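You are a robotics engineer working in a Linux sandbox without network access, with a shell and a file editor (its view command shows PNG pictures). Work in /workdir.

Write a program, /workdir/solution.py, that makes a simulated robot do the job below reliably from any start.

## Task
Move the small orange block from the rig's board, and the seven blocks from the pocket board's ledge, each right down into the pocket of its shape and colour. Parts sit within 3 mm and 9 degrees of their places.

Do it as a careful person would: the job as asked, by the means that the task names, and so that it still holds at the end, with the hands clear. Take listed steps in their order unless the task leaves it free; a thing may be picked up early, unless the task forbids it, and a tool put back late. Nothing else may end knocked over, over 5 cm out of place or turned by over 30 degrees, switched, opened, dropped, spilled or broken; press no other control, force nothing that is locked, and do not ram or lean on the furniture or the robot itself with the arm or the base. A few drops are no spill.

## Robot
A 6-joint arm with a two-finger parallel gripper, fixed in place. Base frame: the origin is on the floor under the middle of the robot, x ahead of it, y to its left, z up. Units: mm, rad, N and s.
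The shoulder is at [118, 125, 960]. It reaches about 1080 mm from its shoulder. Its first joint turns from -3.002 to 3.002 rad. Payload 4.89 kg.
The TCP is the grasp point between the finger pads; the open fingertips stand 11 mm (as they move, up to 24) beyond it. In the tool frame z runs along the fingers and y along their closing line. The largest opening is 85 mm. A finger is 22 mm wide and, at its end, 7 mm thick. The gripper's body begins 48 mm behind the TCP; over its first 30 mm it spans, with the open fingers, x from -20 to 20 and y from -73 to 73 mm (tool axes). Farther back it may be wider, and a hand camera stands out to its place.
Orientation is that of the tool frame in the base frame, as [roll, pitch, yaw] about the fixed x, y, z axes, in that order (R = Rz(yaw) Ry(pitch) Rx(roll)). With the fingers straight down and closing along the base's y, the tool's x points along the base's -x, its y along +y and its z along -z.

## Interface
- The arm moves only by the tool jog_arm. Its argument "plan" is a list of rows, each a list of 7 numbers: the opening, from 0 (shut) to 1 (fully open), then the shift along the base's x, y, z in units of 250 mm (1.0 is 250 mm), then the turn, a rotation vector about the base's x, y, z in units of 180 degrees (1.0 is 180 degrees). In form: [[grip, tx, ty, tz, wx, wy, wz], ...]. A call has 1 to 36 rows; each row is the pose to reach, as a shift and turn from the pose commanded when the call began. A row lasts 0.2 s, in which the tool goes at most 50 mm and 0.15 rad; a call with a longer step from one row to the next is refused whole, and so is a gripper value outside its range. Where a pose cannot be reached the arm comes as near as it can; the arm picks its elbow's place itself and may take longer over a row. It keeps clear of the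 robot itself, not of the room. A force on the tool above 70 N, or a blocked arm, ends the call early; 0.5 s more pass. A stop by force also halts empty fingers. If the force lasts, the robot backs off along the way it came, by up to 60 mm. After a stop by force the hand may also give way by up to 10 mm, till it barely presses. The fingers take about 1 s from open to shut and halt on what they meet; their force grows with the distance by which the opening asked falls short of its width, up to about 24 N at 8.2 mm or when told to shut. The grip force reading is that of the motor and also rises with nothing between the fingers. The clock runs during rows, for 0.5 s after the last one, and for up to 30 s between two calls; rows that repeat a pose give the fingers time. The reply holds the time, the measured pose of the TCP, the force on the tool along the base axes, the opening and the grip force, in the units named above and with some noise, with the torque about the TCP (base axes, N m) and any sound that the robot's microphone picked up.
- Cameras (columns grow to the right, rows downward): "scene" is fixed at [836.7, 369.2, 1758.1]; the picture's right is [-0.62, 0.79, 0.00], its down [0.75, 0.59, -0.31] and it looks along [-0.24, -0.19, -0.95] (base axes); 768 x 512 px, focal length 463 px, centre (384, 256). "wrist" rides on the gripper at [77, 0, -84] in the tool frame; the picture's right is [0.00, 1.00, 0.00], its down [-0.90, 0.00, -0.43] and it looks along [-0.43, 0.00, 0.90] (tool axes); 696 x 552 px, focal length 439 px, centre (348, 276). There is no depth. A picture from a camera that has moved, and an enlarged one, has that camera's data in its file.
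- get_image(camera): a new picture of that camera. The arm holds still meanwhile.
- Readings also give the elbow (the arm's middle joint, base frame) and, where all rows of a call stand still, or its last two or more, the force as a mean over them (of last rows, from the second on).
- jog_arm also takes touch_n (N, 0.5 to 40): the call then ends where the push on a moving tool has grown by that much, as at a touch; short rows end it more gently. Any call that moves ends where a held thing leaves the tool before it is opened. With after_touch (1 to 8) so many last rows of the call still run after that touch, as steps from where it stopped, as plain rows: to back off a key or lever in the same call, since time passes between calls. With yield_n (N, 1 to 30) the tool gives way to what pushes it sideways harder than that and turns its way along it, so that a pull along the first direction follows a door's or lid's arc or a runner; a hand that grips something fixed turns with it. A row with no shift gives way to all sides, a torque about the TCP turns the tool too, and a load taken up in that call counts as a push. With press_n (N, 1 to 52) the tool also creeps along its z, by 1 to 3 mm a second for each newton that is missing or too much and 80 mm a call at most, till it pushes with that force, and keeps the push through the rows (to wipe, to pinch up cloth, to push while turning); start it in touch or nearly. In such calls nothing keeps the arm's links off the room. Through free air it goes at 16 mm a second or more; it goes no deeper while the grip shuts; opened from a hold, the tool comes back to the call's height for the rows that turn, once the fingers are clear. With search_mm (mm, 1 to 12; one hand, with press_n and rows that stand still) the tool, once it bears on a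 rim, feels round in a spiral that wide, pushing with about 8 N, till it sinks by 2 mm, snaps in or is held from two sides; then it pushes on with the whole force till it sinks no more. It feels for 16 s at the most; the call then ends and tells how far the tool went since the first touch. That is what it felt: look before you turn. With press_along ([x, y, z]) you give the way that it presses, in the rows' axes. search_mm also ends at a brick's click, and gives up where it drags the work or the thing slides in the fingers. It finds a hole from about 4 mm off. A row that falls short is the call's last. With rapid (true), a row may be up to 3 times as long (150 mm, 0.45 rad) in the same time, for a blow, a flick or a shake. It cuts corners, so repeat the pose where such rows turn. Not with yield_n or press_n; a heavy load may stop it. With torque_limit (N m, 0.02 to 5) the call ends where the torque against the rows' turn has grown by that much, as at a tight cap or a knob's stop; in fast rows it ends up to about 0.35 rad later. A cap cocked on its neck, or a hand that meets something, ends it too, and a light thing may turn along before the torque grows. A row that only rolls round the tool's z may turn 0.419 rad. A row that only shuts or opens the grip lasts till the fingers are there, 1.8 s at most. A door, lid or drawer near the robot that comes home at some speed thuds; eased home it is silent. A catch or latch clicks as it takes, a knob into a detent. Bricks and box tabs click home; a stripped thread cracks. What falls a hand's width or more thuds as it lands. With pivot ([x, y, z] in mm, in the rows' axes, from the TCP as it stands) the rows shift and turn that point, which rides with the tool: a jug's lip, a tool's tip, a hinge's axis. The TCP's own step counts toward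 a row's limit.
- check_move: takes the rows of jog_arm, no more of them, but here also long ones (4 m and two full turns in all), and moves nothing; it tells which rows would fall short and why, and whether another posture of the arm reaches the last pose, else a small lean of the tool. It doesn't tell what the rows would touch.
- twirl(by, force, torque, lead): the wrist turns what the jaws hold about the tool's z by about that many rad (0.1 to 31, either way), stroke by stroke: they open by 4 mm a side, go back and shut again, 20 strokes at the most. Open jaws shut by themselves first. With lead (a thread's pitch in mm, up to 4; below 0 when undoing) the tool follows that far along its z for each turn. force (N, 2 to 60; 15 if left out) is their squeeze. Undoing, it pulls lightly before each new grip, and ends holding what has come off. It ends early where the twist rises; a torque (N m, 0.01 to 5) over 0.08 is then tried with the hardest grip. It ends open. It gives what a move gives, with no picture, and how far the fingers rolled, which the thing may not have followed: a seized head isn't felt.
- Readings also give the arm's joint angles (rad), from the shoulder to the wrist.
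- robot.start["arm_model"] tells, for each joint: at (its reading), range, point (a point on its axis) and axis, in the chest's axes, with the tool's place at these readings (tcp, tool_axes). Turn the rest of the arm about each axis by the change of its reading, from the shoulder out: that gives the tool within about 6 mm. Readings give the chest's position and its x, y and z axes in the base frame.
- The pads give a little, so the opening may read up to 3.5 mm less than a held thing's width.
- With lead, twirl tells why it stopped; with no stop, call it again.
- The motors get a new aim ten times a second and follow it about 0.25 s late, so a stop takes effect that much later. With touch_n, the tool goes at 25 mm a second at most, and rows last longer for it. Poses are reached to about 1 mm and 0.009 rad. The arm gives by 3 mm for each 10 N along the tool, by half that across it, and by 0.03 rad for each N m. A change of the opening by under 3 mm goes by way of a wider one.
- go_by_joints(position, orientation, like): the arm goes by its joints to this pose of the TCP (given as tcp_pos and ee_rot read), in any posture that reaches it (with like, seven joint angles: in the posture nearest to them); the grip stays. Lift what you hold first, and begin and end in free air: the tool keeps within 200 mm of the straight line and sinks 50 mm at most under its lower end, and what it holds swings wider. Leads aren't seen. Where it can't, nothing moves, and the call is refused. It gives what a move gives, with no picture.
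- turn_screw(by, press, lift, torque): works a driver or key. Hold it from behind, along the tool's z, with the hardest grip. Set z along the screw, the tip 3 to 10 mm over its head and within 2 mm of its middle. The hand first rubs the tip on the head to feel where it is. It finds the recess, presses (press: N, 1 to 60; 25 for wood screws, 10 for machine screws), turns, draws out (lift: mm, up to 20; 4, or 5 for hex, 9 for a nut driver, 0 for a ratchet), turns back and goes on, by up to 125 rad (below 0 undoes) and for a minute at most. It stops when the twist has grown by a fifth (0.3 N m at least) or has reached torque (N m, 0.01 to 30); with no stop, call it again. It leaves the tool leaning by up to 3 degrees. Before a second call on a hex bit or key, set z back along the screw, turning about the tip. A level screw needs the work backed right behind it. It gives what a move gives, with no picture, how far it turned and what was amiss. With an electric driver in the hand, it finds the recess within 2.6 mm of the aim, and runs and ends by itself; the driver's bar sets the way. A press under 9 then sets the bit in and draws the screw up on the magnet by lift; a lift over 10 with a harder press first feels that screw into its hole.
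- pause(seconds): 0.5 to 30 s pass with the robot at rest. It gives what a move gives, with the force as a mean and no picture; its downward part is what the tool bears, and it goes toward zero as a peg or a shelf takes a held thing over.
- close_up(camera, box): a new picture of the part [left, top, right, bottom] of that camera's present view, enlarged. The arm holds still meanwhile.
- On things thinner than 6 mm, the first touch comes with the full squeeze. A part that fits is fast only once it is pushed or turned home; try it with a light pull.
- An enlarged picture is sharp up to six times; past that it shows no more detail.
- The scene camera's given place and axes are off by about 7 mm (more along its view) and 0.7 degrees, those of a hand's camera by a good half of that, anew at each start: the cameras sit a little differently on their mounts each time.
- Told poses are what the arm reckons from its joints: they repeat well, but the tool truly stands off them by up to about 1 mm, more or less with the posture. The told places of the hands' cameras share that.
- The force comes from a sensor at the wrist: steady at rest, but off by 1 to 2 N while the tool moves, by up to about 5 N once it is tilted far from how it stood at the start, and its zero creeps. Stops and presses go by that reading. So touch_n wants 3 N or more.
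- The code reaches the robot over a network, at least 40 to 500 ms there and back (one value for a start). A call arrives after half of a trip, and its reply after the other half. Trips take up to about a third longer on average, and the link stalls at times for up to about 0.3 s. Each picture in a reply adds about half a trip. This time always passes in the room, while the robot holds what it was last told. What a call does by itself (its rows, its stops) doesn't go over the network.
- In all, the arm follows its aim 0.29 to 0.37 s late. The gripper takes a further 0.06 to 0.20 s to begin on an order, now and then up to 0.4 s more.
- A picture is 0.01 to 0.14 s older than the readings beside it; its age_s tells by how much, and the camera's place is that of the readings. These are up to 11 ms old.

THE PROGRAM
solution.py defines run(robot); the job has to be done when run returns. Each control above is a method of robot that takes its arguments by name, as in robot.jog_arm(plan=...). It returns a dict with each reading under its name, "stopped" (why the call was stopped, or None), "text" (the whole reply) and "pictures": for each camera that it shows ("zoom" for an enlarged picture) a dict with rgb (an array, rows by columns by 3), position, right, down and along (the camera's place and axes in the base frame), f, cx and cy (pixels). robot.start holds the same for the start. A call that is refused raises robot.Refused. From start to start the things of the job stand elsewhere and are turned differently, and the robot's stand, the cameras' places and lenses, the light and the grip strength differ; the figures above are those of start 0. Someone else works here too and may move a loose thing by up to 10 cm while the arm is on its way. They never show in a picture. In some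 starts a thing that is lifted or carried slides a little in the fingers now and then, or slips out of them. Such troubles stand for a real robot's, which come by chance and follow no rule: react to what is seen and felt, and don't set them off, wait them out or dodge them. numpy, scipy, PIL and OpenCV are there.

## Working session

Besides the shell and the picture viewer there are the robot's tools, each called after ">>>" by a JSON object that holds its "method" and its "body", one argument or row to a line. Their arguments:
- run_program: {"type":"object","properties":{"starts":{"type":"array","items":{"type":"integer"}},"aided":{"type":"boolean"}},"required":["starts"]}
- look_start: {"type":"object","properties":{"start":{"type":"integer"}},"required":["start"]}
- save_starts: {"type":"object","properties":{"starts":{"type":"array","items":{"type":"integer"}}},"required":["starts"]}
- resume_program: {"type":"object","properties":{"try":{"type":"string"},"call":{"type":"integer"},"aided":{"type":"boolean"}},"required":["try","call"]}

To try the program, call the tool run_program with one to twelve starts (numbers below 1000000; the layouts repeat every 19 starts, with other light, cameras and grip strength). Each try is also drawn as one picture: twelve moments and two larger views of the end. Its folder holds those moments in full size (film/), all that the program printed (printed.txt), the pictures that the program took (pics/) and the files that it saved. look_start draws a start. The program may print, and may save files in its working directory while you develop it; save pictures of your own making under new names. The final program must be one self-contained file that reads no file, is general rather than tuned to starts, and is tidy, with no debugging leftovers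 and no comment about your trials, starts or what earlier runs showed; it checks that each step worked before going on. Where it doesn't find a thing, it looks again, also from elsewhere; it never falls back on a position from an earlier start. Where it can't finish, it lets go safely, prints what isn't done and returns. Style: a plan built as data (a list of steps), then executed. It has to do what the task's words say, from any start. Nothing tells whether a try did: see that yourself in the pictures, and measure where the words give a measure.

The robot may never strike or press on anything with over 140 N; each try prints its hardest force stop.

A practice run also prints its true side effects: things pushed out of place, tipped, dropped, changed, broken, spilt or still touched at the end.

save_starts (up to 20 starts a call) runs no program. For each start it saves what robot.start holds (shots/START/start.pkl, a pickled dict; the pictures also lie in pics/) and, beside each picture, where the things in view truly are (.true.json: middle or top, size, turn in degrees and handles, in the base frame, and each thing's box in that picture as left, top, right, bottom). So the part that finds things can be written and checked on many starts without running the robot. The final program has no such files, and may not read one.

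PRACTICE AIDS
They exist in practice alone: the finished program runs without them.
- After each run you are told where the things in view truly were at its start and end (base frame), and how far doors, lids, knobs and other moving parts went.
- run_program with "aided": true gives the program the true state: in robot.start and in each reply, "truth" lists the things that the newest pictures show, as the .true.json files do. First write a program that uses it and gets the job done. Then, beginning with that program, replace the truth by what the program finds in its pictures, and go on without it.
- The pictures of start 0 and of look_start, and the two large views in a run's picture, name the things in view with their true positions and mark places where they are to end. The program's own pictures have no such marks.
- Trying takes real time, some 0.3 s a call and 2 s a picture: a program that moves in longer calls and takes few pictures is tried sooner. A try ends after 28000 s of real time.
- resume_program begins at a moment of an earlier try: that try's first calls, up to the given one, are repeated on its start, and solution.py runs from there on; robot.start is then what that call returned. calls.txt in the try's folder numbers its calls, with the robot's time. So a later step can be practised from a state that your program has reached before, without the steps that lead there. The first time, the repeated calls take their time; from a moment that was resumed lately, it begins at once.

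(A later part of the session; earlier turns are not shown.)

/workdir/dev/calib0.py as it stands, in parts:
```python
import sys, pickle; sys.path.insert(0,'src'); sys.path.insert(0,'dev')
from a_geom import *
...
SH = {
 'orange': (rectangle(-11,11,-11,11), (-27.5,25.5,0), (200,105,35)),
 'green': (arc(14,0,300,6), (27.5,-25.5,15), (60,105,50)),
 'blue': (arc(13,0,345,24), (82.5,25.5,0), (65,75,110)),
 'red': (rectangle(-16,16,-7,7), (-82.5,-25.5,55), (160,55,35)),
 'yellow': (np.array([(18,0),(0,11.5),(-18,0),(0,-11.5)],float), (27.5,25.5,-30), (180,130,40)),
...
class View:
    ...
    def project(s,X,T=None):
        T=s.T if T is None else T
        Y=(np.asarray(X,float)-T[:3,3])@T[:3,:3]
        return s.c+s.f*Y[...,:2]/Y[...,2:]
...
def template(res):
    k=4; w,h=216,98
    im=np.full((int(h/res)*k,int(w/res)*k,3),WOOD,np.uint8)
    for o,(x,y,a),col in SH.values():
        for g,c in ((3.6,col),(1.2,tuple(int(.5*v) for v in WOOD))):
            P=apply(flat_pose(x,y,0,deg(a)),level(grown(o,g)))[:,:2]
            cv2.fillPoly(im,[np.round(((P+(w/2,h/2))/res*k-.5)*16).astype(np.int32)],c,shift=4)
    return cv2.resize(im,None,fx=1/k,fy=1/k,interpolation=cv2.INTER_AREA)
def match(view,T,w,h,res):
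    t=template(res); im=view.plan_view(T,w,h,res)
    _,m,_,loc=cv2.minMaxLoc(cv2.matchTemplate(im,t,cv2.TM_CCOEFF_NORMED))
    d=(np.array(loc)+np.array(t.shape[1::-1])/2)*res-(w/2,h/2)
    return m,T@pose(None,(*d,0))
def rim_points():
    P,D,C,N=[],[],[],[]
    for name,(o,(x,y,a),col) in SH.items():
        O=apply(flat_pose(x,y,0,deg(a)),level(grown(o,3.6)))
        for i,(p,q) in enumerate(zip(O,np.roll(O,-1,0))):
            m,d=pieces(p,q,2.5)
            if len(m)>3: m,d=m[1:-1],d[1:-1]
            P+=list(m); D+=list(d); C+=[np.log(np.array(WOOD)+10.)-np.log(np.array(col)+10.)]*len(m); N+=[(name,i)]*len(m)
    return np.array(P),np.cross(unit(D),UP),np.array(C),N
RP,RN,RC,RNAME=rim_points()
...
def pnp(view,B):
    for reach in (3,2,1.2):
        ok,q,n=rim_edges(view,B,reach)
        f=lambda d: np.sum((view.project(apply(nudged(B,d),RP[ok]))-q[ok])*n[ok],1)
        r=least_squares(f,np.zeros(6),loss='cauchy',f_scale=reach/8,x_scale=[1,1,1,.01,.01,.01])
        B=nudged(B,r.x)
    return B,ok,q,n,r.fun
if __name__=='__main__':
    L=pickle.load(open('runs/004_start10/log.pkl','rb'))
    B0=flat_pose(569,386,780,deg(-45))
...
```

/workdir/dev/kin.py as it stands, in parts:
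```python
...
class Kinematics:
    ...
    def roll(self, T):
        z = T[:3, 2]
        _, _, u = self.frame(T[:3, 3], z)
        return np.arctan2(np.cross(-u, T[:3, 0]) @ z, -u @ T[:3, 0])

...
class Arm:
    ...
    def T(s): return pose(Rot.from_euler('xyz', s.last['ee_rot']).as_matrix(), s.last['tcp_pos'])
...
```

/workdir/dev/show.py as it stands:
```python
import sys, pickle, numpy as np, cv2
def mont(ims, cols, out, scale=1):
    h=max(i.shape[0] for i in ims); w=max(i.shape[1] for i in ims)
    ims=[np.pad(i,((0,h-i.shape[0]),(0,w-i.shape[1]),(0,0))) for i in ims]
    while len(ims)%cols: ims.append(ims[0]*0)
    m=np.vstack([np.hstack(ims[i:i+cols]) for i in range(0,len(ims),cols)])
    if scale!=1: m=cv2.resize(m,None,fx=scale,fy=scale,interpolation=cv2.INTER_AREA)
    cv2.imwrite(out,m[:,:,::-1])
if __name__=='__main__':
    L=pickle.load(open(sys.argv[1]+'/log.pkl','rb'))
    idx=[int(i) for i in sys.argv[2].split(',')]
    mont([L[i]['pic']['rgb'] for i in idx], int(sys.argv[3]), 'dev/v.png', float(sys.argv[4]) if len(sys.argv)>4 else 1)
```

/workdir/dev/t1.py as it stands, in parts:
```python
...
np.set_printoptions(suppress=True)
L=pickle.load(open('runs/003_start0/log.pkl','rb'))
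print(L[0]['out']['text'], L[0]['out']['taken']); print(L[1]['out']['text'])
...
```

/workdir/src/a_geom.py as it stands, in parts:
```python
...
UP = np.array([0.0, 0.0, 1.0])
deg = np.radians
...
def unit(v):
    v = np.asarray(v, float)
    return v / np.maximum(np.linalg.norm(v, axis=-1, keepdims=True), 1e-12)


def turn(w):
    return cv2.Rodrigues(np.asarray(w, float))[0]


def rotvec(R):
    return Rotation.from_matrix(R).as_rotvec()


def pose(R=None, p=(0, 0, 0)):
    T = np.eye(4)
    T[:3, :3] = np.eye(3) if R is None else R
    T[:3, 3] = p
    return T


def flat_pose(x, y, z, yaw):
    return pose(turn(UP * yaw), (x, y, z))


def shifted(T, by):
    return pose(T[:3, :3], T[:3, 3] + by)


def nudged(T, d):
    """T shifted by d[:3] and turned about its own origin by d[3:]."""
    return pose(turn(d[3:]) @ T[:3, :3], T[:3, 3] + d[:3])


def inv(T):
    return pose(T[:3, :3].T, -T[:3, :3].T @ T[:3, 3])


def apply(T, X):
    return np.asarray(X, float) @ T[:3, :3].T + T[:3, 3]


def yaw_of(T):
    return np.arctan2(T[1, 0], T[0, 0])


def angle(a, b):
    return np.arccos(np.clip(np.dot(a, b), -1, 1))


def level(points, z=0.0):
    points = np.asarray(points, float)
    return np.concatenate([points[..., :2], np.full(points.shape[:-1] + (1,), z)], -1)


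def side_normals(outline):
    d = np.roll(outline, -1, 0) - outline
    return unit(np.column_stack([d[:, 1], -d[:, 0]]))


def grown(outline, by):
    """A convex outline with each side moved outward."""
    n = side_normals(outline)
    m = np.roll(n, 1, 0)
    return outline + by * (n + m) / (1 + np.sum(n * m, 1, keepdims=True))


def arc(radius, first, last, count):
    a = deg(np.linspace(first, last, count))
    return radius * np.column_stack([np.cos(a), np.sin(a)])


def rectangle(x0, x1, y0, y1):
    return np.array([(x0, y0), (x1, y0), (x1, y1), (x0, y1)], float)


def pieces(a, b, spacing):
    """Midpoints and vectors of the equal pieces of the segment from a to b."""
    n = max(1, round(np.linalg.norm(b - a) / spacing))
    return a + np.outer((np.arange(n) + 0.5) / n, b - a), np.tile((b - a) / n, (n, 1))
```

```bash
cd /workdir; cat > dev/calib1.py <<'E'
from calib0 import *
def load(run,idx,B0):
    L=pickle.load(open(run+'/log.pkl','rb'))
    V=[];obs=[];Bs=[]
    for l in [L[i] for i in idx]:
        v=View(l['pic']); m,B=match(v,B0,280,160,1)
        B,ok,q,n,res=pnp(v,B)
        V.append(v);obs.append((ok,q,n));Bs.append(B)
    return V,obs,Bs
V,obs,Bs=load('runs/004_start10',range(11),flat_pose(569,386,780,deg(-45)))
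names=list(SH); pid=np.array([names.index(n[0]) for n in RNAME]); cen=np.array([(*SH[n][1][:2],0) for n in names])
def pr(v,X,T,k):
    Y=(X-T[:3,3])@T[:3,:3]; p=Y[:,:2]/Y[:,2:]; r2=np.sum(p*p,1,keepdims=True)
    return v.c+k[2:4]*100+v.f*(1+k[0])*p*(1+k[1]*r2+k[4]*r2*r2)
def solve(kmask,free,scale=False):
    def f(x):
        M=nudged(np.eye(4),x[:6]); B=flat_pose(*x[6:10]); k=x[10:15]*kmask
        d=x[15:47].reshape(8,4)*free
        P=RP+level(d[pid,:2])+np.cross(UP,RP-cen[pid])*d[pid,2:3]*.05+RN*d[pid,3:4]
        P=P*(1+x[47]*scale)
        return np.concatenate([np.sum((pr(v,apply(B,P[ok]),v.told@M,k)-q[ok])*n[ok],1) for v,(ok,q,n) in zip(V,obs)]+[x[10:]*.01])
    r=least_squares(f,[0]*6+[569,386,777,deg(-45)]+[0]*38,loss='soft_l1',f_scale=.2,x_scale='jac')
    x=r.x
    print(kmask,free,'M',x[:3],np.degrees(x[3:6]),'B',x[6:9],np.degrees(x[9]).round(2),'k',x[10:15].round(4),'sc',x[47].round(4),np.median(abs(r.fun)).round(3))
    if free: print(x[15:47].reshape(8,4)*[1,1,np.degrees(.05),1])
solve(np.array([1,0,0,0,0]),0)
solve(np.array([0,1,0,0,0]),0)
solve(np.array([0,0,0,0,0]),0,True)
solve(np.array([1,1,0,0,0]),0)
solve(np.array([1,1,1,1,0]),0,True)
solve(np.array([1,1,0,0,0]),1)
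V,obs,Bs=load('runs/003_start0',[0,2,4,6,8],flat_pose(742,341,780,deg(-45)))
print('start0')
import builtins
_ls=least_squares
def least_squares(f,x0,**k):
    x0=list(x0); x0[6:8]=[742,341]; return _ls(f,x0,**k)
solve(np.array([0,0,0,0,0]),0)
solve(np.array([1,1,0,0,0]),0)
solve(np.array([1,1,0,0,0]),1)
E
cd dev; sed -i "s#sys.path.insert(0,'src'); sys.path.insert(0,'dev')#sys.path.insert(0,'/workdir/src'); sys.path.insert(0,'/workdir/dev')#" calib0.py; cd ..; python3 dev/calib1.py
```

```text
[1 0 0 0 0] 0 M [-0.021 -0.827 -2.712] [0.304 0.259 0.211] B [568.288 384.169 776.84 ] -44.99 k [0.011 0.    0.    0.    0.   ] sc 0.0 0.125
[0 1 0 0 0] 0 M [-0.048 -1.07  -0.125] [0.25  0.267 0.226] B [568.281 384.163 776.858] -45.01 k [ 0.    -0.003  0.     0.     0.   ] sc 0.0 0.13
[0 0 0 0 0] 0 M [ 0.001 -0.637 -4.155] [0.228 0.255 0.22 ] B [568.277 384.149 776.773] -45.0 k [-0.  0.  0.  0.  0.] sc 0.0173 0.118
[1 1 0 0 0] 0 M [-0.012 -0.783 -3.084] [0.314 0.257 0.21 ] B [568.288 384.17  776.826] -44.99 k [0.012 0.004 0.    0.    0.   ] sc 0.0 0.124
[1 1 1 1 0] 0 M [ 0.027 -0.657 -3.82 ] [0.111 0.335 0.202] B [568.273 384.143 776.762] -44.98 k [-0.003 -0.005  0.006  0.008  0.   ] sc 0.0198 0.115
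[1 1 0 0 0] 1 M [-0.01  -0.667 -4.22 ] [0.196 0.254 0.246] B [568.264 384.152 776.772] -45.17 k [-0.003 -0.001  0.     0.     0.   ] sc 0.0 0.093
[[-0.568  0.492  0.203  0.388]
 [ 0.646 -0.476  0.082  0.335]
 [ 1.641  0.751  0.248  0.296]
 [-1.589 -0.742  0.141  0.361]
 [ 0.503  0.667  0.042  0.321]
 [ 1.73  -0.341  0.052  0.342]
 [-1.752  0.331  0.033  0.47 ]
 [-0.548 -0.685  0.115  0.421]]
start0
[0 0 0 0 0] 0 M [ 0.906 -0.361  2.914] [ 0.078 -0.176  0.018] B [745.798 350.431 777.107] -45.03 k [0. 0. 0. 0. 0.] sc 0.0 0.122
[1 1 0 0 0] 0 M [ 0.921 -0.243  4.012] [ 0.109 -0.181  0.023] B [745.799 350.426 777.113] -45.03 k [-0.005 -0.001  0.     0.     0.   ] sc 0.0 0.119
[1 1 0 0 0] 1 M [ 0.811 -0.568 -2.721] [ 0.03  -0.149  0.019] B [745.748 350.602 777.041] -44.95 k [ 0.003  0.004 -0.     0.    -0.   ] sc 0.0 0.084
[[-0.501  0.625 -0.123  0.389]
 [ 0.563 -0.596 -0.075  0.35 ]
 [ 1.69   0.44   0.18   0.261]
 [-1.699 -0.451 -0.081  0.364]
 [ 0.628  0.534 -0.253  0.329]
 [ 1.592 -0.668  0.017  0.33 ]
 [-1.639  0.67  -0.096  0.441]
 [-0.668 -0.595 -0.001  0.435]]
```

```bash
cd /workdir; sed -i 's/82\.5/84/g; s/27\.5/28/g; s/25\.5/26/g; s/grown(o,3.6)/grown(o,4.0)/; s/((3.6,col),(1.2/((4.0,col),(1.2/' dev/calib0.py; python3 dev/calib0.py | tail -24; cat > dev/calib2.py <<'E'
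from calib0 import *
L=pickle.load(open('runs/003_start0/log.pkl','rb'))
V=[];obs=[]
for l in L[:10]:
    v=View(l['pic']); 
    if len(V)%2==0: m,B=match(v,flat_pose(745,350,777,deg(-45)),280,160,1)
    B,ok,q,n,res=pnp(v,B); V.append(v); obs.append((ok,q,n))
def f(x):
    M=nudged(np.eye(4),x[:6]); B=flat_pose(*x[6:])
    return np.concatenate([np.sum((v.project(apply(B,RP[o[0]]),v.told@M)-o[1][o[0]])*o[2][o[0]],1) for v,o in zip(V,obs)])
x=least_squares(f,[0]*6+[745,350,777,deg(-45)],loss='soft_l1',f_scale=.3,x_scale='jac').x
print(x); M=nudged(np.eye(4),x[:6]); B=flat_pose(*x[6:])
pickle.dump((M,B),open('dev/cal0.pkl','wb'))
ims=[]
for i in (5,3):
    v=V[i]; v.T=v.told@M; Bi=pnp(v,B)[0]
    o,(px,py,a),col=SH['orange']; P=Bi@flat_pose(px,py,0,deg(a))
    c=v.project(P[:3,3]); k=4; x0,y0=(c-95).astype(int)
    im=cv2.resize(v.rgb[y0:y0+190,x0:x0+190],None,fx=k,fy=k,interpolation=cv2.INTER_CUBIC); im=np.clip(im*1.5,0,255).astype(np.uint8)
    for g,z,cc in ((4,0,(0,255,0)),(1.6,0,(0,255,255)),(.6,-1,(255,0,255)),(.6,-13,(255,255,255))):
        uv=(v.project(apply(P,level(grown(o,g),z)))-(x0,y0)+.5)*k-.5
        for p,q in zip(uv,np.roll(uv,-1,0)):
            for t in np.linspace(0,1,9): cv2.circle(im,tuple(np.round(p+t*(q-p)).astype(int)),2,cc,-1)
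    ims.append(im)
mont(ims,2,'dev/v.png')
E
python3 dev/calib2.py
```

```text
[0, 1, 3, 6] [ 0.18  -0.804 -4.643] [0.15  0.153 0.653] [568.356 384.112 776.912] -45.46 0.112
[0, 1, 2, 3, 6] [ 0.076 -0.667 -4.578] [0.186 0.245 0.156] [568.352 384.124 776.859] -44.95 0.111
[3, 5, 6, 8] [ 0.13  -0.803 -4.369] [0.182 0.215 0.141] [568.256 384.227 776.542] -44.94 0.104
[1, 2, 4, 6, 10] [ 0.044 -0.845 -4.605] [0.162 0.264 0.126] [568.25  384.096 776.84 ] -44.91 0.099
[0, 1, 2, 3, 4, 5, 6, 7, 8, 9, 10] [-0.007 -0.625 -4.591] [0.217 0.251 0.255] [568.275 384.15  776.779] -45.04 0.114
[ 0.183 -0.189  0.074] [-0.075  0.12   0.007]
[ 0.029 -0.116  0.181] [ 0.12   0.017 -0.021]
[-0.063 -0.025  0.011] [ 0.05   0.015 -0.009]
[ 0.009  0.055 -0.092] [ 0.395 -0.181  0.027]
[-0.08  -0.09   0.035] [ 0.253 -0.091 -0.025]
[0.084 0.143 0.097] [ 0.071  0.138 -0.029]
[ 0.129 -0.163  0.116] [-0.063  0.268 -0.018]
[-0.012 -0.091 -0.128] [ 0.148  0.141 -0.04 ]
[-0.101  0.043 -0.086] [0.007 0.131 0.001]
[ 0.07   0.056 -0.065] [-0.065  0.163  0.04 ]
[ 0.039 -0.013  0.018] [-0.064  0.12   0.025]
orange [-0.04 -0.02  0.01 -0.05]
green [-0.1  -0.1  -0.08 -0.1  -0.1  -0.08]
blue [-0.06 -0.06 -0.09 -0.09 -0.06 -0.03 -0.13 -0.11 -0.15 -0.12 -0.13 -0.16 -0.19 -0.18 -0.15 -0.16 -0.14 -0.15 -0.15 -0.13 -0.15 -0.09 -0.02 -0.1 ]
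red [-0.06 -0.07 -0.08 -0.09]
yellow [-0.11 -0.02 -0.11 -0.19]
purple [-0.03 -0.06 -0.09 -0.09 -0.03]
white [0.04 0.03 0.09 0.01]
pink [-0.02 -0.04 -0.02 -0.07 -0.18 -0.08 -0.03 -0.09 -0.16 -0.1  -0.09 -0.08 -0.01 -0.06  0.1 ]
[  0.783  -0.555  -1.375   0.001  -0.002   0.    745.755 350.587 777.057  -0.786]
```

View /workdir/dev/v.png

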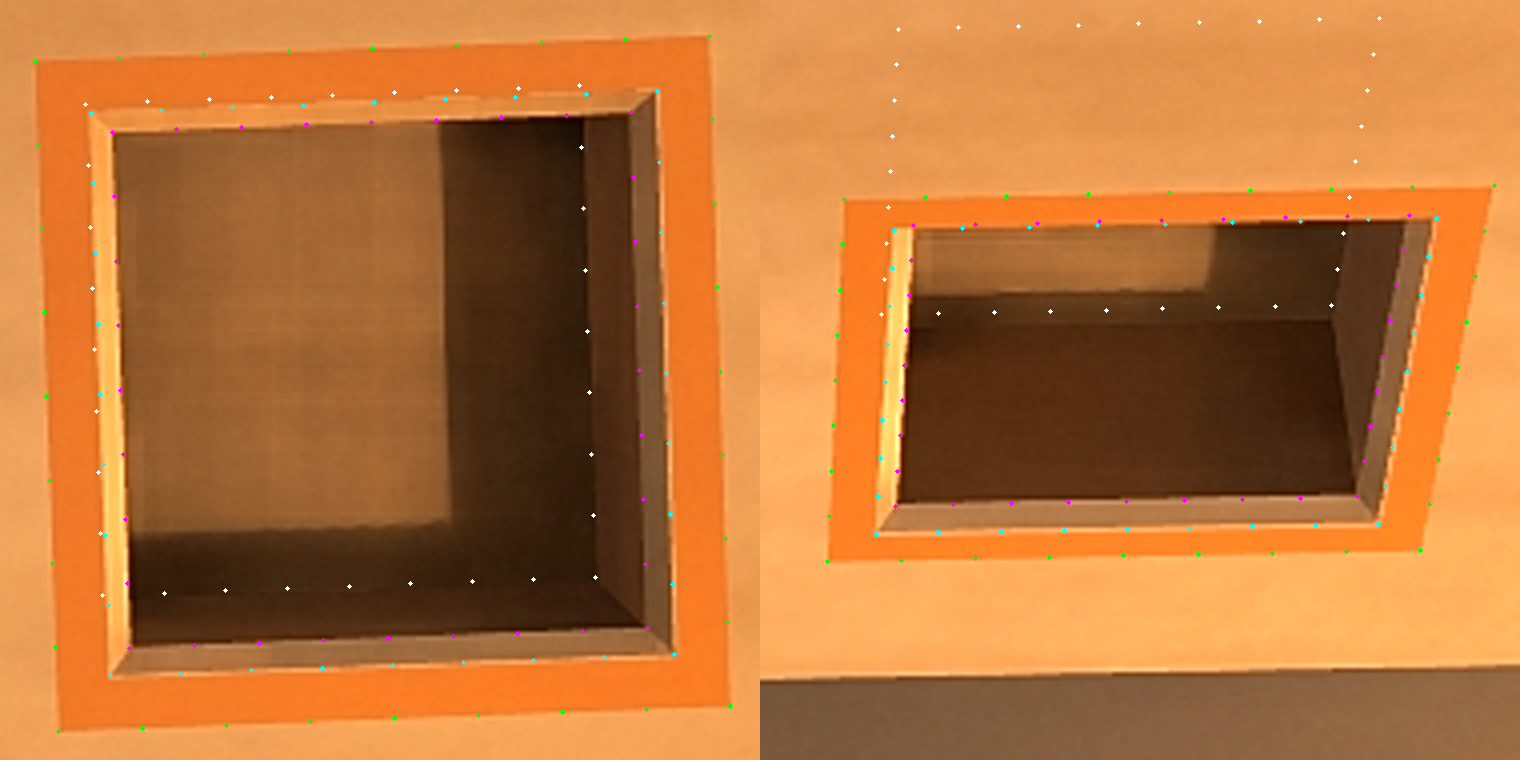

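```bash
cd /workdir
cat > src/b_parts.py <<'E'


# ---------------------------------------------------------------- the parts
# The board's frame: origin in the middle of its top, x along it, y away from the ledge.

HEIGHT, BEVEL = 27.0, 0.7
POCKET_DEPTH, RIM_WIDTH, LEAD_IN = 12.0, 4.0, 1.2
TABLE_Z, LEDGE_Z, RIG_Z = -17.0, -11.0, 43.0
WOOD = (175, 122, 68)


class Shape:
    """A block: a prism about its own z, and the pocket that takes it."""

    def __init__(self, name, outline, symmetry, grips, pocket, paint):
        self.name, self.symmetry, self.grips, self.paint = name, symmetry, deg(grips), paint
        self.outline = np.array(outline, float)
        self.round = len(self.outline) > 8
        self.pocket = flat_pose(pocket[0], pocket[1], 0, deg(pocket[2]))
        self.seat = shifted(self.pocket, UP * (HEIGHT / 2 - POCKET_DEPTH))
        self.corners = np.vstack([level(self.outline, z) for z in (-HEIGHT / 2, HEIGHT / 2)])
        self.normals = np.vstack([level(side_normals(self.outline)), UP, -UP])
        self.offsets = (self.corners @ self.normals.T).max(0)

    def twins(self):
        """The turns about its axis that leave the block looking the same."""
        return [flat_pose(0, 0, 0, 2 * np.pi * k / self.symmetry) for k in range(self.symmetry)]


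SHAPES = [
    Shape("orange", rectangle(-11, 11, -11, 11), 4, [0, 90], (-28, 26, 0), (200, 105, 35)),
    Shape("green", arc(14, 0, 300, 6), 6, [30, 90, 150], (28, -26, 15), (60, 105, 50)),
    Shape("blue", arc(13, 0, 345, 24), 24, np.arange(7.5, 180, 15), (84, 26, 0), (65, 75, 110)),
    Shape("red", rectangle(-16, 16, -7, 7), 2, [90, 0], (-84, -26, 55), (160, 55, 35)),
    Shape("yellow", [(18, 0), (0, 11.5), (-18, 0), (0, -11.5)], 2, [57.4, 122.6], (28, 26, -30), (180, 130, 40)),
    Shape("purple", [(-11, -13), (11, -13), (11, 4), (0, 15), (-11, 4)], 1, [0, 90], (84, -26, 90), (95, 55, 90)),
    Shape("white", [(-16, -9), (16, -9), (8, 9), (-8, 9)], 1, [90], (-84, 26, 180), (200, 160, 115)),
    Shape("pink", arc(15, -19.47, 199.47, 15) - (0, 5), 1, [90, 0], (-28, -26, -60), (180, 90, 85)),
]
E
cat > src/c_board.py <<'E'


# ---------------------------------------------------------------- pictures

def sample(image, uv):
    out = cv2.remap(image, uv.reshape(len(uv), -1, 2).astype(np.float32), None, cv2.INTER_LINEAR,
                    borderMode=cv2.BORDER_REPLICATE)
    return out.reshape(uv.shape[:-1] + image.shape[2:])


class View:
    """A picture with its camera; mount corrects the camera's told place."""

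    def __init__(self, picture, mount=np.eye(4)):
        self.rgb, self.f = picture["rgb"], float(picture["f"])
        self.centre = np.array([picture["cx"], picture["cy"]]) - 0.5
        self.size = np.array(self.rgb.shape[1::-1])
        u, _, v = np.linalg.svd(np.column_stack([picture["right"], picture["down"], picture["along"]]))
        self.told = pose(u @ v, picture["position"])
        self.T = self.told @ mount
        self.log = np.log(self.rgb.astype(np.float32) + 10)

    @property
    def eye(self):
        return self.T[:3, 3]

    def project(self, X, T=None):
        T = self.T if T is None else T
        Y = (np.asarray(X) - T[:3, 3]) @ T[:3, :3]
        return self.centre + self.f * Y[..., :2] / np.maximum(Y[..., 2:], 1.0)

    def ray(self, uv):
        return unit(level((np.asarray(uv) - self.centre) / self.f, 1.0) @ self.T[:3, :3].T)

    def at_height(self, uv, z):
        ray = self.ray(uv)
        return self.eye + ray * (z - self.eye[2]) / np.minimum(ray[..., 2:], -1e-3)

    def scale(self, X):
        """Pixels to the millimetre at the point X."""
        return self.f / max((X - self.eye) @ self.T[:3, 2], 1.0)

    def shows(self, uv, margin=3):
        return np.all((uv > margin) & (uv < self.size - 1 - margin), -1)

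    def from_above(self, T, width, height, step):
        """The plane z = 0 of the frame T, as seen from straight above."""
        x, y = np.meshgrid(*[(np.arange(int(n / step)) + 0.5) * step - n / 2 for n in (width, height)])
        image = cv2.GaussianBlur(self.rgb, (0, 0), max(0.3, 0.4 * step * self.scale(T[:3, 3])))
        return cv2.remap(image, self.project(apply(T, np.stack([x, y, 0 * x], -1))).astype(np.float32), None,
                         cv2.INTER_LINEAR)


def peaks(strength, offsets):
    """The place, between the samples, and the height of each row's maximum."""
    rows = np.arange(len(strength))
    i = np.clip(strength.argmax(1), 1, len(offsets) - 2)
    a, b, c = strength[rows, i - 1], strength[rows, i], strength[rows, i + 1]
    part = np.clip((a - c) / np.minimum(2 * (a - 2 * b + c), -1e-9), -1, 1)
    return offsets[i] + part * (offsets[1] - offsets[0]), b


# ---------------------------------------------------------------- the pocket board

def board_drawing(step):
    size, fine = np.array([220, 100]), 4
    image = np.full((*(size[::-1] / step).astype(int) * fine, 3), WOOD, np.uint8)
    for shape in SHAPES:
        for width, colour in ((RIM_WIDTH, shape.paint), (LEAD_IN, [v // 2 for v in WOOD])):
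            xy = apply(shape.pocket, level(grown(shape.outline, width)))[:, :2]
            pixels = xy / step * fine + np.array(image.shape[1::-1]) / 2 - 0.5
            cv2.fillPoly(image, [np.round(pixels * 16).astype(np.int32)], colour, shift=4)
    return cv2.resize(image, None, fx=1 / fine, fy=1 / fine, interpolation=cv2.INTER_AREA)


def match_board(view, near, width, height, step):
    """The best place for the board's drawing in a patch round the pose near, and its likeness."""
    drawing = board_drawing(step)
    likeness = cv2.matchTemplate(view.from_above(near, width, height, step), drawing, cv2.TM_CCOEFF_NORMED)
    _, best, _, corner = cv2.minMaxLoc(np.nan_to_num(likeness, posinf=0))
    middle = (np.array(corner) + np.array(drawing.shape[1::-1]) / 2) * step - (width / 2, height / 2)
    return best, near @ pose(None, (*middle, 0))


def search_board(view, heights):
    """Looks for the board in the whole picture, at any turn and at these heights."""
    def attempt(middle, z, yaw, span, step):
        return match_board(view, flat_pose(*view.at_height(middle, z)[:2], z, yaw), span, span, step)

    found = [attempt(view.centre, z, yaw, 1400, 4.0) for z in heights for yaw in deg(np.arange(0, 360, 6))]
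    found = sorted(found, key=lambda f: -f[0])[:6]
    found = [attempt(view.project(T[:3, 3]), T[2, 3] + dz, yaw_of(T) + turned, 280, 2.0)
             for _, T in found for dz in range(-40, 41, 20) for turned in deg(np.arange(-4, 4.1, 2))]
    return max(found, key=lambda f: f[0])


def rim_marks():
    """Points on the outer edges of the painted rims, the way outward, and the step in colour there."""
    points, outward, steps = [], [], []
    for shape in SHAPES:
        ring = apply(shape.pocket, level(grown(shape.outline, RIM_WIDTH)))
        for a, b in zip(ring, np.roll(ring, -1, 0)):
            middles, along = pieces(a, b, 2.5)
            inner = slice(1, -1) if len(middles) > 3 else slice(None)
            points += list(middles[inner])
            outward += list(np.cross(unit(along[inner]), UP))
        steps += [np.log(np.add(WOOD, 10) / np.add(shape.paint, 10))] * (len(points) - len(steps))
    return np.array(points), np.array(outward), np.array(steps)


RIM_POINTS, RIM_OUTWARD, RIM_STEPS = rim_marks()


def rim_edges(view, board, reach):
    """The rim marks that the picture shows: board points, pixels, and normals in mm a pixel."""
    uv = view.project(apply(board, RIM_POINTS))
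    along = unit(view.project(apply(board, RIM_POINTS + np.cross(UP, RIM_OUTWARD))) - uv)
    across = along[:, ::-1] * (1, -1)
    scale = np.sum((view.project(apply(board, RIM_POINTS + RIM_OUTWARD)) - uv) * across, 1, keepdims=True)
    offsets = np.arange(-reach, reach + 0.01, 0.1)
    image = cv2.GaussianBlur(view.log, (0, 0), max(0.6, 0.2 * np.median(np.abs(scale))))
    colours = sample(image, uv[:, None] + offsets[:, None] * (across * scale)[:, None])
    profile = np.einsum("psc,pc->ps", colours, RIM_STEPS / np.sum(RIM_STEPS ** 2, 1, keepdims=True))
    offset, step = peaks(profile[:, 6:] - profile[:, :-6], offsets[3:-3])
    good = (step > 0.12) & (step < 1.5) & view.shows(uv)
    return RIM_POINTS[good], (uv + offset[:, None] * across * scale)[good], (across / scale)[good]


def rim_errors(view, camera, board, edges):
    points, pixels, normals = edges
    return np.sum((view.project(apply(board, points), camera) - pixels) * normals, 1)


def trace_rims(view, board):
    """Follows the rims from a rough pose of the board; gives the edges that agree, or None."""
    for reach in (4.0, 2.5, 1.2):
        edges = rim_edges(view, board, reach)
        if len(edges[0]) < 0.3 * len(RIM_POINTS):
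            return None
        fit = least_squares(lambda d: rim_errors(view, view.T, nudged(board, d), edges), np.zeros(6),
                            loss="cauchy", f_scale=reach / 8, x_scale=[1, 1, 1, 0.01, 0.01, 0.01])
        board = nudged(board, fit.x)
    good = np.abs(fit.fun) < 0.35
    return tuple(part[good] for part in edges) if good.sum() > 0.45 * len(RIM_POINTS) else None


def calibrate(sightings, board):
    """The hand camera's mount and the board's pose from (view, edges) pairs, and the typical error."""
    def errors(x):
        mount, T = nudged(np.eye(4), x[:6]), flat_pose(*x[6:])
        return np.concatenate([rim_errors(view, view.told @ mount, T, edges) for view, edges in sightings])

    fit = least_squares(errors, [0] * 6 + [*board[:3, 3], yaw_of(board)], loss="soft_l1", f_scale=0.3,
                        x_scale="jac")
    return nudged(np.eye(4), fit.x[:6]), flat_pose(*fit.x[6:]), np.median(np.abs(fit.fun))
E
cat > dev/t2.py <<'E'
import pickle,time
exec(open('src/a_geom.py').read()+open('src/b_parts.py').read()+open('src/c_board.py').read())
np.set_printoptions(suppress=True, precision=1, linewidth=160)
for s in range(19):
    d=pickle.load(open(f'shots/{s}/start.pkl','rb'))
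    t=time.time()
    m,T=search_board(View(d['pictures']['scene']),[700,780,860])
    print(s,round(m,2),T[:3,3],np.degrees(yaw_of(T)).round(1),round(time.time()-t,1))
E
python3 dev/t2.py
```

```text
0 0.86 [748.4 339.8 780. ] -44.0 5.2
1 0.87 [626.8 390.  760. ] -46.0 5.4
2 0.87 [600.6 417.2 760. ] -46.0 4.7
3 0.88 [683.8 488.8 780. ] -44.0 4.7
4 0.88 [671.1 284.9 760. ] -44.0 4.5
5 0.88 [774.5 465.8 760. ] -46.0 5.2
6 0.87 [671.7 339.  780. ] -46.0 4.9
7 0.88 [688.6 348.1 780. ] -44.0 5.5
8 0.87 [696.8 378.8 780. ] -44.0 5.0
9 0.88 [678.1 420.9 760. ] -46.0 5.5
10 0.88 [576.6 396.8 760. ] -46.0 5.1
11 0.89 [634.9 449.3 760. ] -46.0 5.4
12 0.85 [743.5 341.  760. ] -44.0 4.9
13 0.89 [665.5 348.8 780. ] -46.0 5.2
14 0.87 [678.4 347.2 780. ] -46.0 5.0
15 0.89 [593.3 495.1 760. ] -44.0 5.3
16 0.88 [640.  355.5 760. ] -46.0 4.8
17 0.89 [712.3 517.3 780. ] -46.0 5.3
18 0.88 [744.  426.9 780. ] -44.0 4.9
```

```bash
cd /workdir; cat > src/e_kin.py <<'E'


# ---------------------------------------------------------------- the arm's geometry

CAMERA = np.array([77.0, 0.0, -85.0])
FULL_OPENING = 85.0


def hand_turn(azimuth, pitch=0.0):
    """Fingers down with the camera toward azimuth; a positive pitch raises the camera."""
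    c, s = np.cos(azimuth), np.sin(azimuth)
    return np.array([[c, s, 0], [s, -c, 0], [0, 0, -1.0]]) @ turn([0, pitch, 0])


def tip_reach(opening):
    """How far the fingertips stand beyond the TCP; they swing on parallel links."""
    return np.sqrt(57.5 ** 2 - (opening / 2 - 5.5) ** 2) - 33.0


class Kinematics:
    """The arm in its elbow-up posture. The roll is the last joint's angle."""

    def __init__(self, start):
        model = start["arm_model"]
        points, axes = np.array(model["point"], float), np.array(model["axis"], float)
        self.base = start["chest position"] + points[0]
        self.links = sum(np.linalg.norm(np.cross(points[b] - points[a], axes[1])) for a, b in ((1, 3), (3, 4)))
        self.offset = (points[5] - points[0]) @ axes[1]
        self.neck = np.linalg.norm(np.cross(points[6] - points[5], axes[6]))
        self.length = (model["tcp"] - points[5]) @ axes[6]
        self.roll_limit = np.abs(model["range"][6]).min()

    def wrist(self, p, z):
        """The wrist's centre, the arm plane's normal and the axis of the last joint but one."""
        centre = p - self.length * z
        x, y, _ = centre - self.base
        swing = np.arctan2(y, x) - np.arcsin(min(1.0, self.offset / np.hypot(x, y)))
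        side = np.array([-np.sin(swing), np.cos(swing), 0.0])
        return centre, side, unit(np.cross(z, side))

    def roll(self, T):
        zero = -self.wrist(T[:3, 3], T[:3, 2])[2]
        return np.arctan2(np.cross(zero, T[:3, 0]) @ T[:3, 2], zero @ T[:3, 0])

    def with_roll(self, p, z, roll):
        x = turn(z * roll) @ -self.wrist(p, z)[2]
        return pose(np.column_stack([x, np.cross(z, x), z]), p)

    def joints_at_wrist(self, T):
        """The middles of the three housings at the wrist."""
        centre, side, axis = self.wrist(T[:3, 3], T[:3, 2])
        return np.array([centre, centre - self.neck * axis, centre - self.neck * axis - self.offset * side])

    def reaches(self, T, spare=12.0, spare_roll=0.1):
        side = self.wrist(T[:3, 3], T[:3, 2])[1]
        stretch = np.linalg.norm(self.joints_at_wrist(T)[2] - self.base)
        return (250 < stretch < self.links - spare and abs(side @ T[:3, 2]) < 0.88
                and abs(self.roll(T)) < self.roll_limit - spare_roll)

    def between(self, A, B, part):
        """A pose on the straight way from A to B that keeps the last joint in its range."""
        mix = lambda a, b: a + part * (b - a)
        return self.with_roll(mix(A[:3, 3], B[:3, 3]), unit(mix(A[:3, 2], B[:3, 2])),
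                              mix(self.roll(A), self.roll(B)))

    def inward(self, p):
        """The azimuth from the point p to the robot."""
        return np.arctan2(self.base[1] - p[1], self.base[0] - p[0])
E
cat > src/g_arm.py <<'E'


# ---------------------------------------------------------------- moving and looking

class Trouble(Exception):
    """A step did not go as planned."""


class Arm:
    def __init__(self, robot):
        self.robot, self.reading = robot, robot.start
        self.kinematics = Kinematics(robot.start)
        self.opening = min(FULL_OPENING, robot.start["width"])
        self.aim = self.T
        self.mount = np.eye(4)

    @property
    def T(self):
        return pose(Rotation.from_euler("xyz", self.reading["ee_rot"]).as_matrix(), self.reading["tcp_pos"])

    def send(self, poses, **options):
        """Runs one row for each pose; tells whether the call ran to its end."""
        rows = [[self.opening / FULL_OPENING, *(T[:3, 3] - self.aim[:3, 3]) / 250,
                 *rotvec(T[:3, :3] @ self.aim[:3, :3].T) / np.pi] for T in poses]
        self.reading = self.robot.jog_arm(plan=np.array(rows).tolist(), **options)
        self.aim = self.T if self.reading["stopped"] else poses[-1]
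        return not self.reading["stopped"]

    def route(self, goals, step):
        path = [self.aim]
        for goal in goals:
            start = path[-1]
            count = max(1, int(np.ceil(np.linalg.norm(goal[:3, 3] - start[:3, 3]) / step)))
            while True:
                leg = [self.kinematics.between(start, goal, k / count) for k in range(count + 1)]
                if all(np.linalg.norm(rotvec(a[:3, :3].T @ b[:3, :3])) < 0.14 for a, b in zip(leg, leg[1:])):
                    break
                count += 1
            path += leg[1:] + leg[-1:]
        return path[1:]

    def move(self, *goals, step=45.0):
        """Straight moves through free air, with a short halt at each goal."""
        path = self.route(goals, step)
        for first in range(0, len(path), 20):
            if not self.send(path[first:first + 20]):
                raise Trouble("a move was stopped: " + self.reading["stopped"])

    def grip(self, opening):
        self.opening = float(np.clip(opening, 0, FULL_OPENING))
        self.send([self.aim] * 2)
        return self.reading["width"]
E
cat > dev/e3.py <<'E'
import pickle, time
LOG = []
def run(robot):
    np.set_printoptions(suppress=True, precision=3)
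    a = Arm(robot); k = a.kinematics
    rng = np.random.default_rng(1)
    def snap(tag, target=None, zoom=3):
        if target is None: o = robot.get_image(camera='wrist')
        else:
            Y = apply(inv(a.T), target) - CAMERA
            z = Y @ [-.43, 0, .903]; u = 348 + 439 * Y[1] / z; v = 276 + 439 * (Y @ [-.903, 0, -.43]) / z
            u = np.clip(u, 348 / zoom, 696 - 348 / zoom); v = np.clip(v, 276 / zoom, 552 - 276 / zoom)
            o = robot.close_up(camera='wrist', box=[int(u - 348 / zoom), int(v - 276 / zoom), int(u + 348 / zoom), int(v + 276 / zoom)])
        pic = list(o['pictures'].values())[0]
        LOG.append(dict(tag=tag, pic=pic, T=a.T, truth=o.get('truth'), target=target))
        return View(pic, a.mount)
    def sight(target, az, slant, dist, pitch=0):
        eye = target + dist * np.array([np.sin(slant) * np.cos(az), np.sin(slant) * np.sin(az), np.cos(slant)])
        for p in np.arange(pitch, -41, -5):
            R = hand_turn(az, deg(p)); T = pose(R, eye - R @ CAMERA)
            if k.reaches(T): return T
        print('no reach', target)
    m, B = search_board(View(robot.start['pictures']['scene']), [700, 780, 860])
    az = yaw_of(B) - np.pi / 2
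    a.move(sight(B[:3, 3], az, deg(20), 260)); v = snap('find')
    m, B = max((match_board(v, shifted(nudged(B, [0, 0, 0, 0, 0, da]), UP * dz), 320, 200, 2.0) for dz in range(-40, 41, 5) for da in deg([-3, -1.5, 0, 1.5, 3])), key=lambda f: f[0])
    print('wrist match', m, B[:3, 3])
    S = []
    for da, slant, pitch, dist in ((0, 43, -25, 240), (80, 24, 0, 220), (0, 8, 20, 220), (-80, 24, 0, 220)):
        T = sight(B[:3, 3], az + deg(da), deg(slant), dist, pitch)
        a.move(T); v = snap('cal'); m, Bi = match_board(v, B, 280, 160, 1.0)
        e = trace_rims(v, Bi); print(m, None if e is None else len(e[0]) / len(RIM_POINTS))
        if e is not None: S.append((v, e))
    a.mount, B, err = calibrate(S, B)
    print('mount', a.mount[:3, 3], np.degrees(rotvec(a.mount[:3, :3])), 'board', B[:3, 3], np.degrees(yaw_of(B)), err)
    for x, y, z in ((-150, -140, -17), (60, -140, -17), (-50, 130, 43)):
        a.move(sight(apply(B, [x, y, z]), az, deg(25), 330 if z < 0 else 260, 5)); snap('survey')
    truth = {t['name']: t for t in robot.start['truth']}
    for sh in SHAPES:
        t = [t for n, t in truth.items() if sh.name in n and 'block' in n][0]
        c = np.array(t['centre']) + rng.normal(0, 2, 3)
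        az = k.inward(c)
        for i, da in enumerate((-35, 35)):
            T = sight(c, az + deg(da), deg(30), 180)
            a.move(T); snap(sh.name, c)
            if sh.name == 'orange': snap('rig')
    a.move(shifted(a.aim, UP * 60))
    pickle.dump(dict(log=LOG, mount=a.mount, board=B, truth=robot.start['truth']), open('log.pkl', 'wb'))
    if abs(robot.start['tcp_pos'][0] - 324.6) < 1:
        T = pose(hand_turn(az), apply(B, [0, 0, 100]))
        def err(T): return (a.T[:3, 3] - T[:3, 3]), rotvec(a.T[:3, :3] @ T[:3, :3].T) * 1000
        for i in range(5):
            G = nudged(T, [*rng.uniform(-40, 40, 3), 0, 0, rng.uniform(-.5, .5)])
            a.move(G); print('move', *err(G))
            for j in range(3):
                a.send([G @ inv(a.T) @ a.aim] * 2); print('   fix', *err(G))
            for j in range(3):
                G = shifted(G, -UP * 8); a.send([shifted(a.aim, -UP * 8)] * 2); print('   down', *err(G))
E
cat src/a_geom.py src/b_parts.py src/c_board.py src/e_kin.py src/g_arm.py dev/e3.py > solution.py
```

```text
(no output)
```

>>> {"method": "run_program", "body": {
  "starts": [1,17],
  "aided": true
}}

```text
start 1: the program ran to its end; ended at 138 s after 86 calls; force stops 0; side effects: none; picture: runs/005_start1/film.png
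truly, at the start (base frame, mm): small orange block middle [674.0, 526.0, 833.0], turned 15.0 degrees; green six-sided block middle [355.0, 420.0, 773.0], turned 115.0 degrees; blue round block middle [391.0, 374.0, 773.0], turned 54.0 degrees; red oblong block middle [426.0, 409.0, 773.0], turned 178.0 degrees; yellow diamond block middle [430.0, 316.0, 773.0], turned 65.0 degrees; purple five-sided block middle [570.0, 339.0, 779.0], turned -70.0 degrees; white tapered block middle [539.0, 231.0, 773.0], turned 135.0 degrees; pink half-round block middle [495.0, 186.0, 773.0], turned -158.0 degrees; red reject tray middle [534.0, 518.0, 774.0], turned -45.0 degrees; green pass tray middle [480.0, 572.0, 774.0], turned -45.0 degrees; undersize washer middle [276.0, 670.0, 765.0], turned -45.0 degrees; large washer middle [304.0, 700.0, 765.0], turned -45.0 degrees; blue goods tray middle [261.0, 714.0, 771.0], turned -45.0 degrees; hex nut middle [508.0, 709.0, 823.0], turned -32.0 degrees
truly, at the end (base frame, mm): small orange block middle [674.0, 526.0, 833.0], turned 15.0 degrees; green six-sided block middle [355.0, 420.0, 773.0], turned 115.0 degrees; red oblong block middle [426.0, 409.0, 773.0], turned 178.0 degrees; purple five-sided block middle [570.0, 339.0, 779.0], turned -70.0 degrees; white tapered block middle [539.0, 231.0, 773.0], turned 135.0 degrees; pink half-round block middle [495.0, 186.0, 773.0], turned -158.0 degrees; red reject tray middle [534.0, 518.0, 774.0], turned -45.0 degrees; flat digital scale middle [841.0, 290.0, 769.0], turned -45.0 degrees; green pass tray middle [480.0, 572.0, 774.0], turned -45.0 degrees; flat digital scale tare button middle [819.0, 191.0, 779.0], slid to -0.0 (shut 0.0, open 2.0); short hex bolt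 middle [557.0, 706.0, 826.0], turned 149.0 degrees; small washer middle [531.0, 705.0, 821.0], turned -44.0 degrees; short hex bolt middle [544.0, 722.0, 826.0], turned 150.0 degrees; short hex bolt middle [559.0, 729.0, 826.0], turned -114.0 degrees; hex nut middle [508.0, 709.0, 823.0], turned -32.0 degrees; long hex bolt middle [509.0, 727.0, 825.0], turned 52.0 degrees
truly, parts that move: flat digital scale tare button slides from 0 (shut) to 2 (open) mm: -0 at the start, -0 to -0 on the way, -0 at the end
wrist match 0.8812805414199829 [643.864 384.502 775.   ]
0.8624436259269714 0.89937106918239
0.8864123821258545 0.9559748427672956
0.7538586854934692 0.9339622641509434
0.8208823800086975 0.9276729559748428
mount [ 2.367 -1.679 -2.865] [-0.102  0.043  0.183] board [640.164 385.151 777.146] -45.12311362781877 0.14225518538298895
move [-0.296 -0.134 -0.044] [0.214 1.058 1.966]
   fix [-0.296 -0.234 -0.144] [0.214 1.058 1.966]
   fix [ 0.804  0.466 -0.244] [-0.765  1.892 -7.033]
   fix [-0.196 -0.434  0.456] [-2.597 -5.582  1.957]
   down [-0.196 -0.234  0.056] [-2.597 -5.582  1.957]
   down [-0.196 -0.534 -0.044] [-2.597 -5.582  1.957]
   down [ 0.004 -0.334  0.056] [-2.597 -5.582  1.957]
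move [-0.016 -0.845  0.069] [ 1.642 -1.959 -1.006]
   fix [ 0.184  0.155 -0.231] [ 1.592  0.04  -1.008]
   fix [ 0.184  0.155 -0.131] [ 1.642 -1.959 -1.006]
   fix [ 0.184  0.255 -0.231] [-6.641  1.834 -1.001]
   down [0.084 0.355 0.669] [-6.641  1.834 -1.001]
   down [-0.816  0.455 -0.031] [-6.641  1.834 -1.001]
   down [-0.816  0.455 -0.231] [-6.641  1.834 -1.001]
move [ 0.357 -0.886 -0.086] [-1.863  3.882 -1.443]
   fix [-0.443  0.314 -0.286] [-1.863  3.882 -1.443]
   fix [-0.243 -0.086  0.214] [ 5.54  -7.27  -1.447]
   fix [0.257 0.214 0.714] [1.075 1.175 5.56 ]
   down [ 0.057  0.314 -0.086] [-0.401  2.525  5.558]
   down [ 0.357  0.014 -0.286] [1.075 1.175 5.56 ]
   down [ 0.257  0.114 -0.186] [-0.401  2.525  5.558]
move [-0.531 -0.738  0.107] [ 3.511 -3.095  2.328]
   fix [ 0.669  0.762 -0.593] [-1.473  4.046 -3.674]
   fix [ 0.269 -0.338  0.507] [-1.473  4.046 -3.674]
   fix [-0.831 -0.238 -0.793] [-3.718 -4.908  5.314]
   down [-0.531  0.062 -0.193] [-3.718 -4.908  5.314]
   down [-0.531  0.162 -0.193] [-3.718 -4.908  5.314]
   down [-0.231 -0.038 -0.293] [-3.718 -4.908  5.314]
move [-0.27  -0.462 -0.181] [-1.907  1.703 -1.238]
   fix [-0.27  -0.362 -0.081] [-1.57  -0.268 -1.24 ]
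   fix [ 0.93   0.438 -0.381] [ 5.85  -1.027 -0.234]
   fix [-0.37  -0.162  1.119] [-1.57  -0.269 -0.24 ]
   down [-0.07  -0.362  0.819] [-1.908  1.702 -0.238]
   down [-0.37  -0.462  0.619] [-1.57  -0.269 -0.24 ]
   down [-0.27  -0.562  0.419] [-1.908  1.702 -0.238]

start 17: the program crashed; ended at 28 s after 16 calls; force stops 0; side effects: none; picture: runs/005_start17/film.png
truly, at the start (base frame, mm): small orange block middle [742.0, 725.0, 833.0], turned 95.0 degrees; green six-sided block middle [468.0, 631.0, 779.0], turned 16.0 degrees; blue round block middle [508.0, 460.0, 773.0], turned 95.0 degrees; red oblong block middle [452.0, 543.0, 773.0], turned 6.0 degrees; yellow diamond block middle [589.0, 503.0, 779.0], turned 101.0 degrees; purple five-sided block middle [584.0, 402.0, 773.0], turned -78.0 degrees; white tapered block middle [682.0, 418.0, 779.0], turned 71.0 degrees; pink half-round block middle [713.0, 268.0, 773.0], turned -4.0 degrees; flat digital scale tare button middle [890.0, 332.0, 779.0], slid to -0.0 (shut 0.0, open 2.0); brass hex nut middle [969.0, 234.0, 785.0], turned -43.0 degrees; M8 thread gauge middle [969.0, 234.0, 777.0], turned -43.0 degrees
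truly, at the end (base frame, mm): small orange block middle [742.0, 725.0, 833.0], turned 95.0 degrees; green six-sided block middle [468.0, 631.0, 779.0], turned 16.0 degrees; red oblong block middle [452.0, 543.0, 773.0], turned 6.0 degrees; purple five-sided block middle [584.0, 402.0, 773.0], turned -78.0 degrees; white tapered block middle [682.0, 418.0, 779.0], turned 71.0 degrees; pink half-round block middle [713.0, 268.0, 773.0], turned -4.0 degrees; orange loom wire middle [845.0, 794.0, 836.0]; black loom wire middle [839.0, 798.0, 835.0]; yellow loom wire middle [853.0, 795.0, 834.0]; short hex bolt middle [641.0, 832.0, 826.0], turned 150.0 degrees; red reject tray middle [605.0, 659.0, 774.0], turned -45.0 degrees; short hex bolt middle [643.0, 854.0, 826.0], turned -114.0 degrees; small washer middle [615.0, 831.0, 821.0], turned -43.0 degrees; short hex bolt middle [628.0, 848.0, 826.0], turned 151.0 degrees; black loom connector middle [867.0, 867.0, 823.0], turned -64.0 degrees; hex nut middle [591.0, 834.0, 823.0], turned -31.0 degrees
truly, parts that move: flat digital scale tare button slides from 0 (shut) to 2 (open) mm: -0 at the start, -0 to -0 on the way, -0 at the end
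wrist match 0.8738671541213989 [712.217 525.784 780.   ]
0.8724583387374878 0.8081761006289309
0.8682377934455872 0.8836477987421384
0.8435940742492676 0.9213836477987422
0.7969407439231873 0.8301886792452831
mount [4.494 0.476 1.666] [ 0.252 -0.471 -0.151] board [710.439 527.179 777.745] -45.017805522621366 0.16078390433629852
no reach [742.691 726.643 833.661]
Traceback (most recent call last):
  File "solution.py", line 449, in run
    a.move(T); snap(sh.name, c)
    ~~~~~~^^^
  File "solution.py", line 396, in move
    path = self.route(goals, step)
  File "solution.py", line 385, in route
    count = max(1, int(np.ceil(np.linalg.norm(goal[:3, 3] - start[:3, 3]) / step)))
                                              ~~~~^^^^^^^
TypeError: 'NoneType' object is not subscriptable
```

```bash
cd /workdir; python3 - <<'E'
s=open('dev/e3.py').read()
s=s.replace("""        eye = target + dist * np.array([np.sin(slant) * np.cos(az), np.sin(slant) * np.sin(az), np.cos(slant)])
        for p in np.arange(pitch, -41, -5):
            R = hand_turn(az, deg(p)); T = pose(R, eye - R @ CAMERA)
            if k.reaches(T): return T
""","""        for p in np.arange(pitch, -51, -5):
            sl = max(slant, deg(15 - p))
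            eye = target + dist * np.array([np.sin(sl) * np.cos(az), np.sin(sl) * np.sin(az), np.cos(sl)])
            R = hand_turn(az, deg(p)); T = pose(R, eye - R @ CAMERA)
            if k.reaches(T): return T
""")
s=s.replace("(-35, 35)","(-30, 30)").replace("324.6","-9999").replace("print(m, None if e is None else len(e[0]) / len(RIM_POINTS))","e is None and print('no rims', m)").replace("    print('wrist match', m, B[:3, 3])\n","")
open('dev/e3.py','w').write(s)
E
cat src/a_geom.py src/b_parts.py src/c_board.py src/e_kin.py src/g_arm.py dev/e3.py > solution.py
```

```text
(no output)
```

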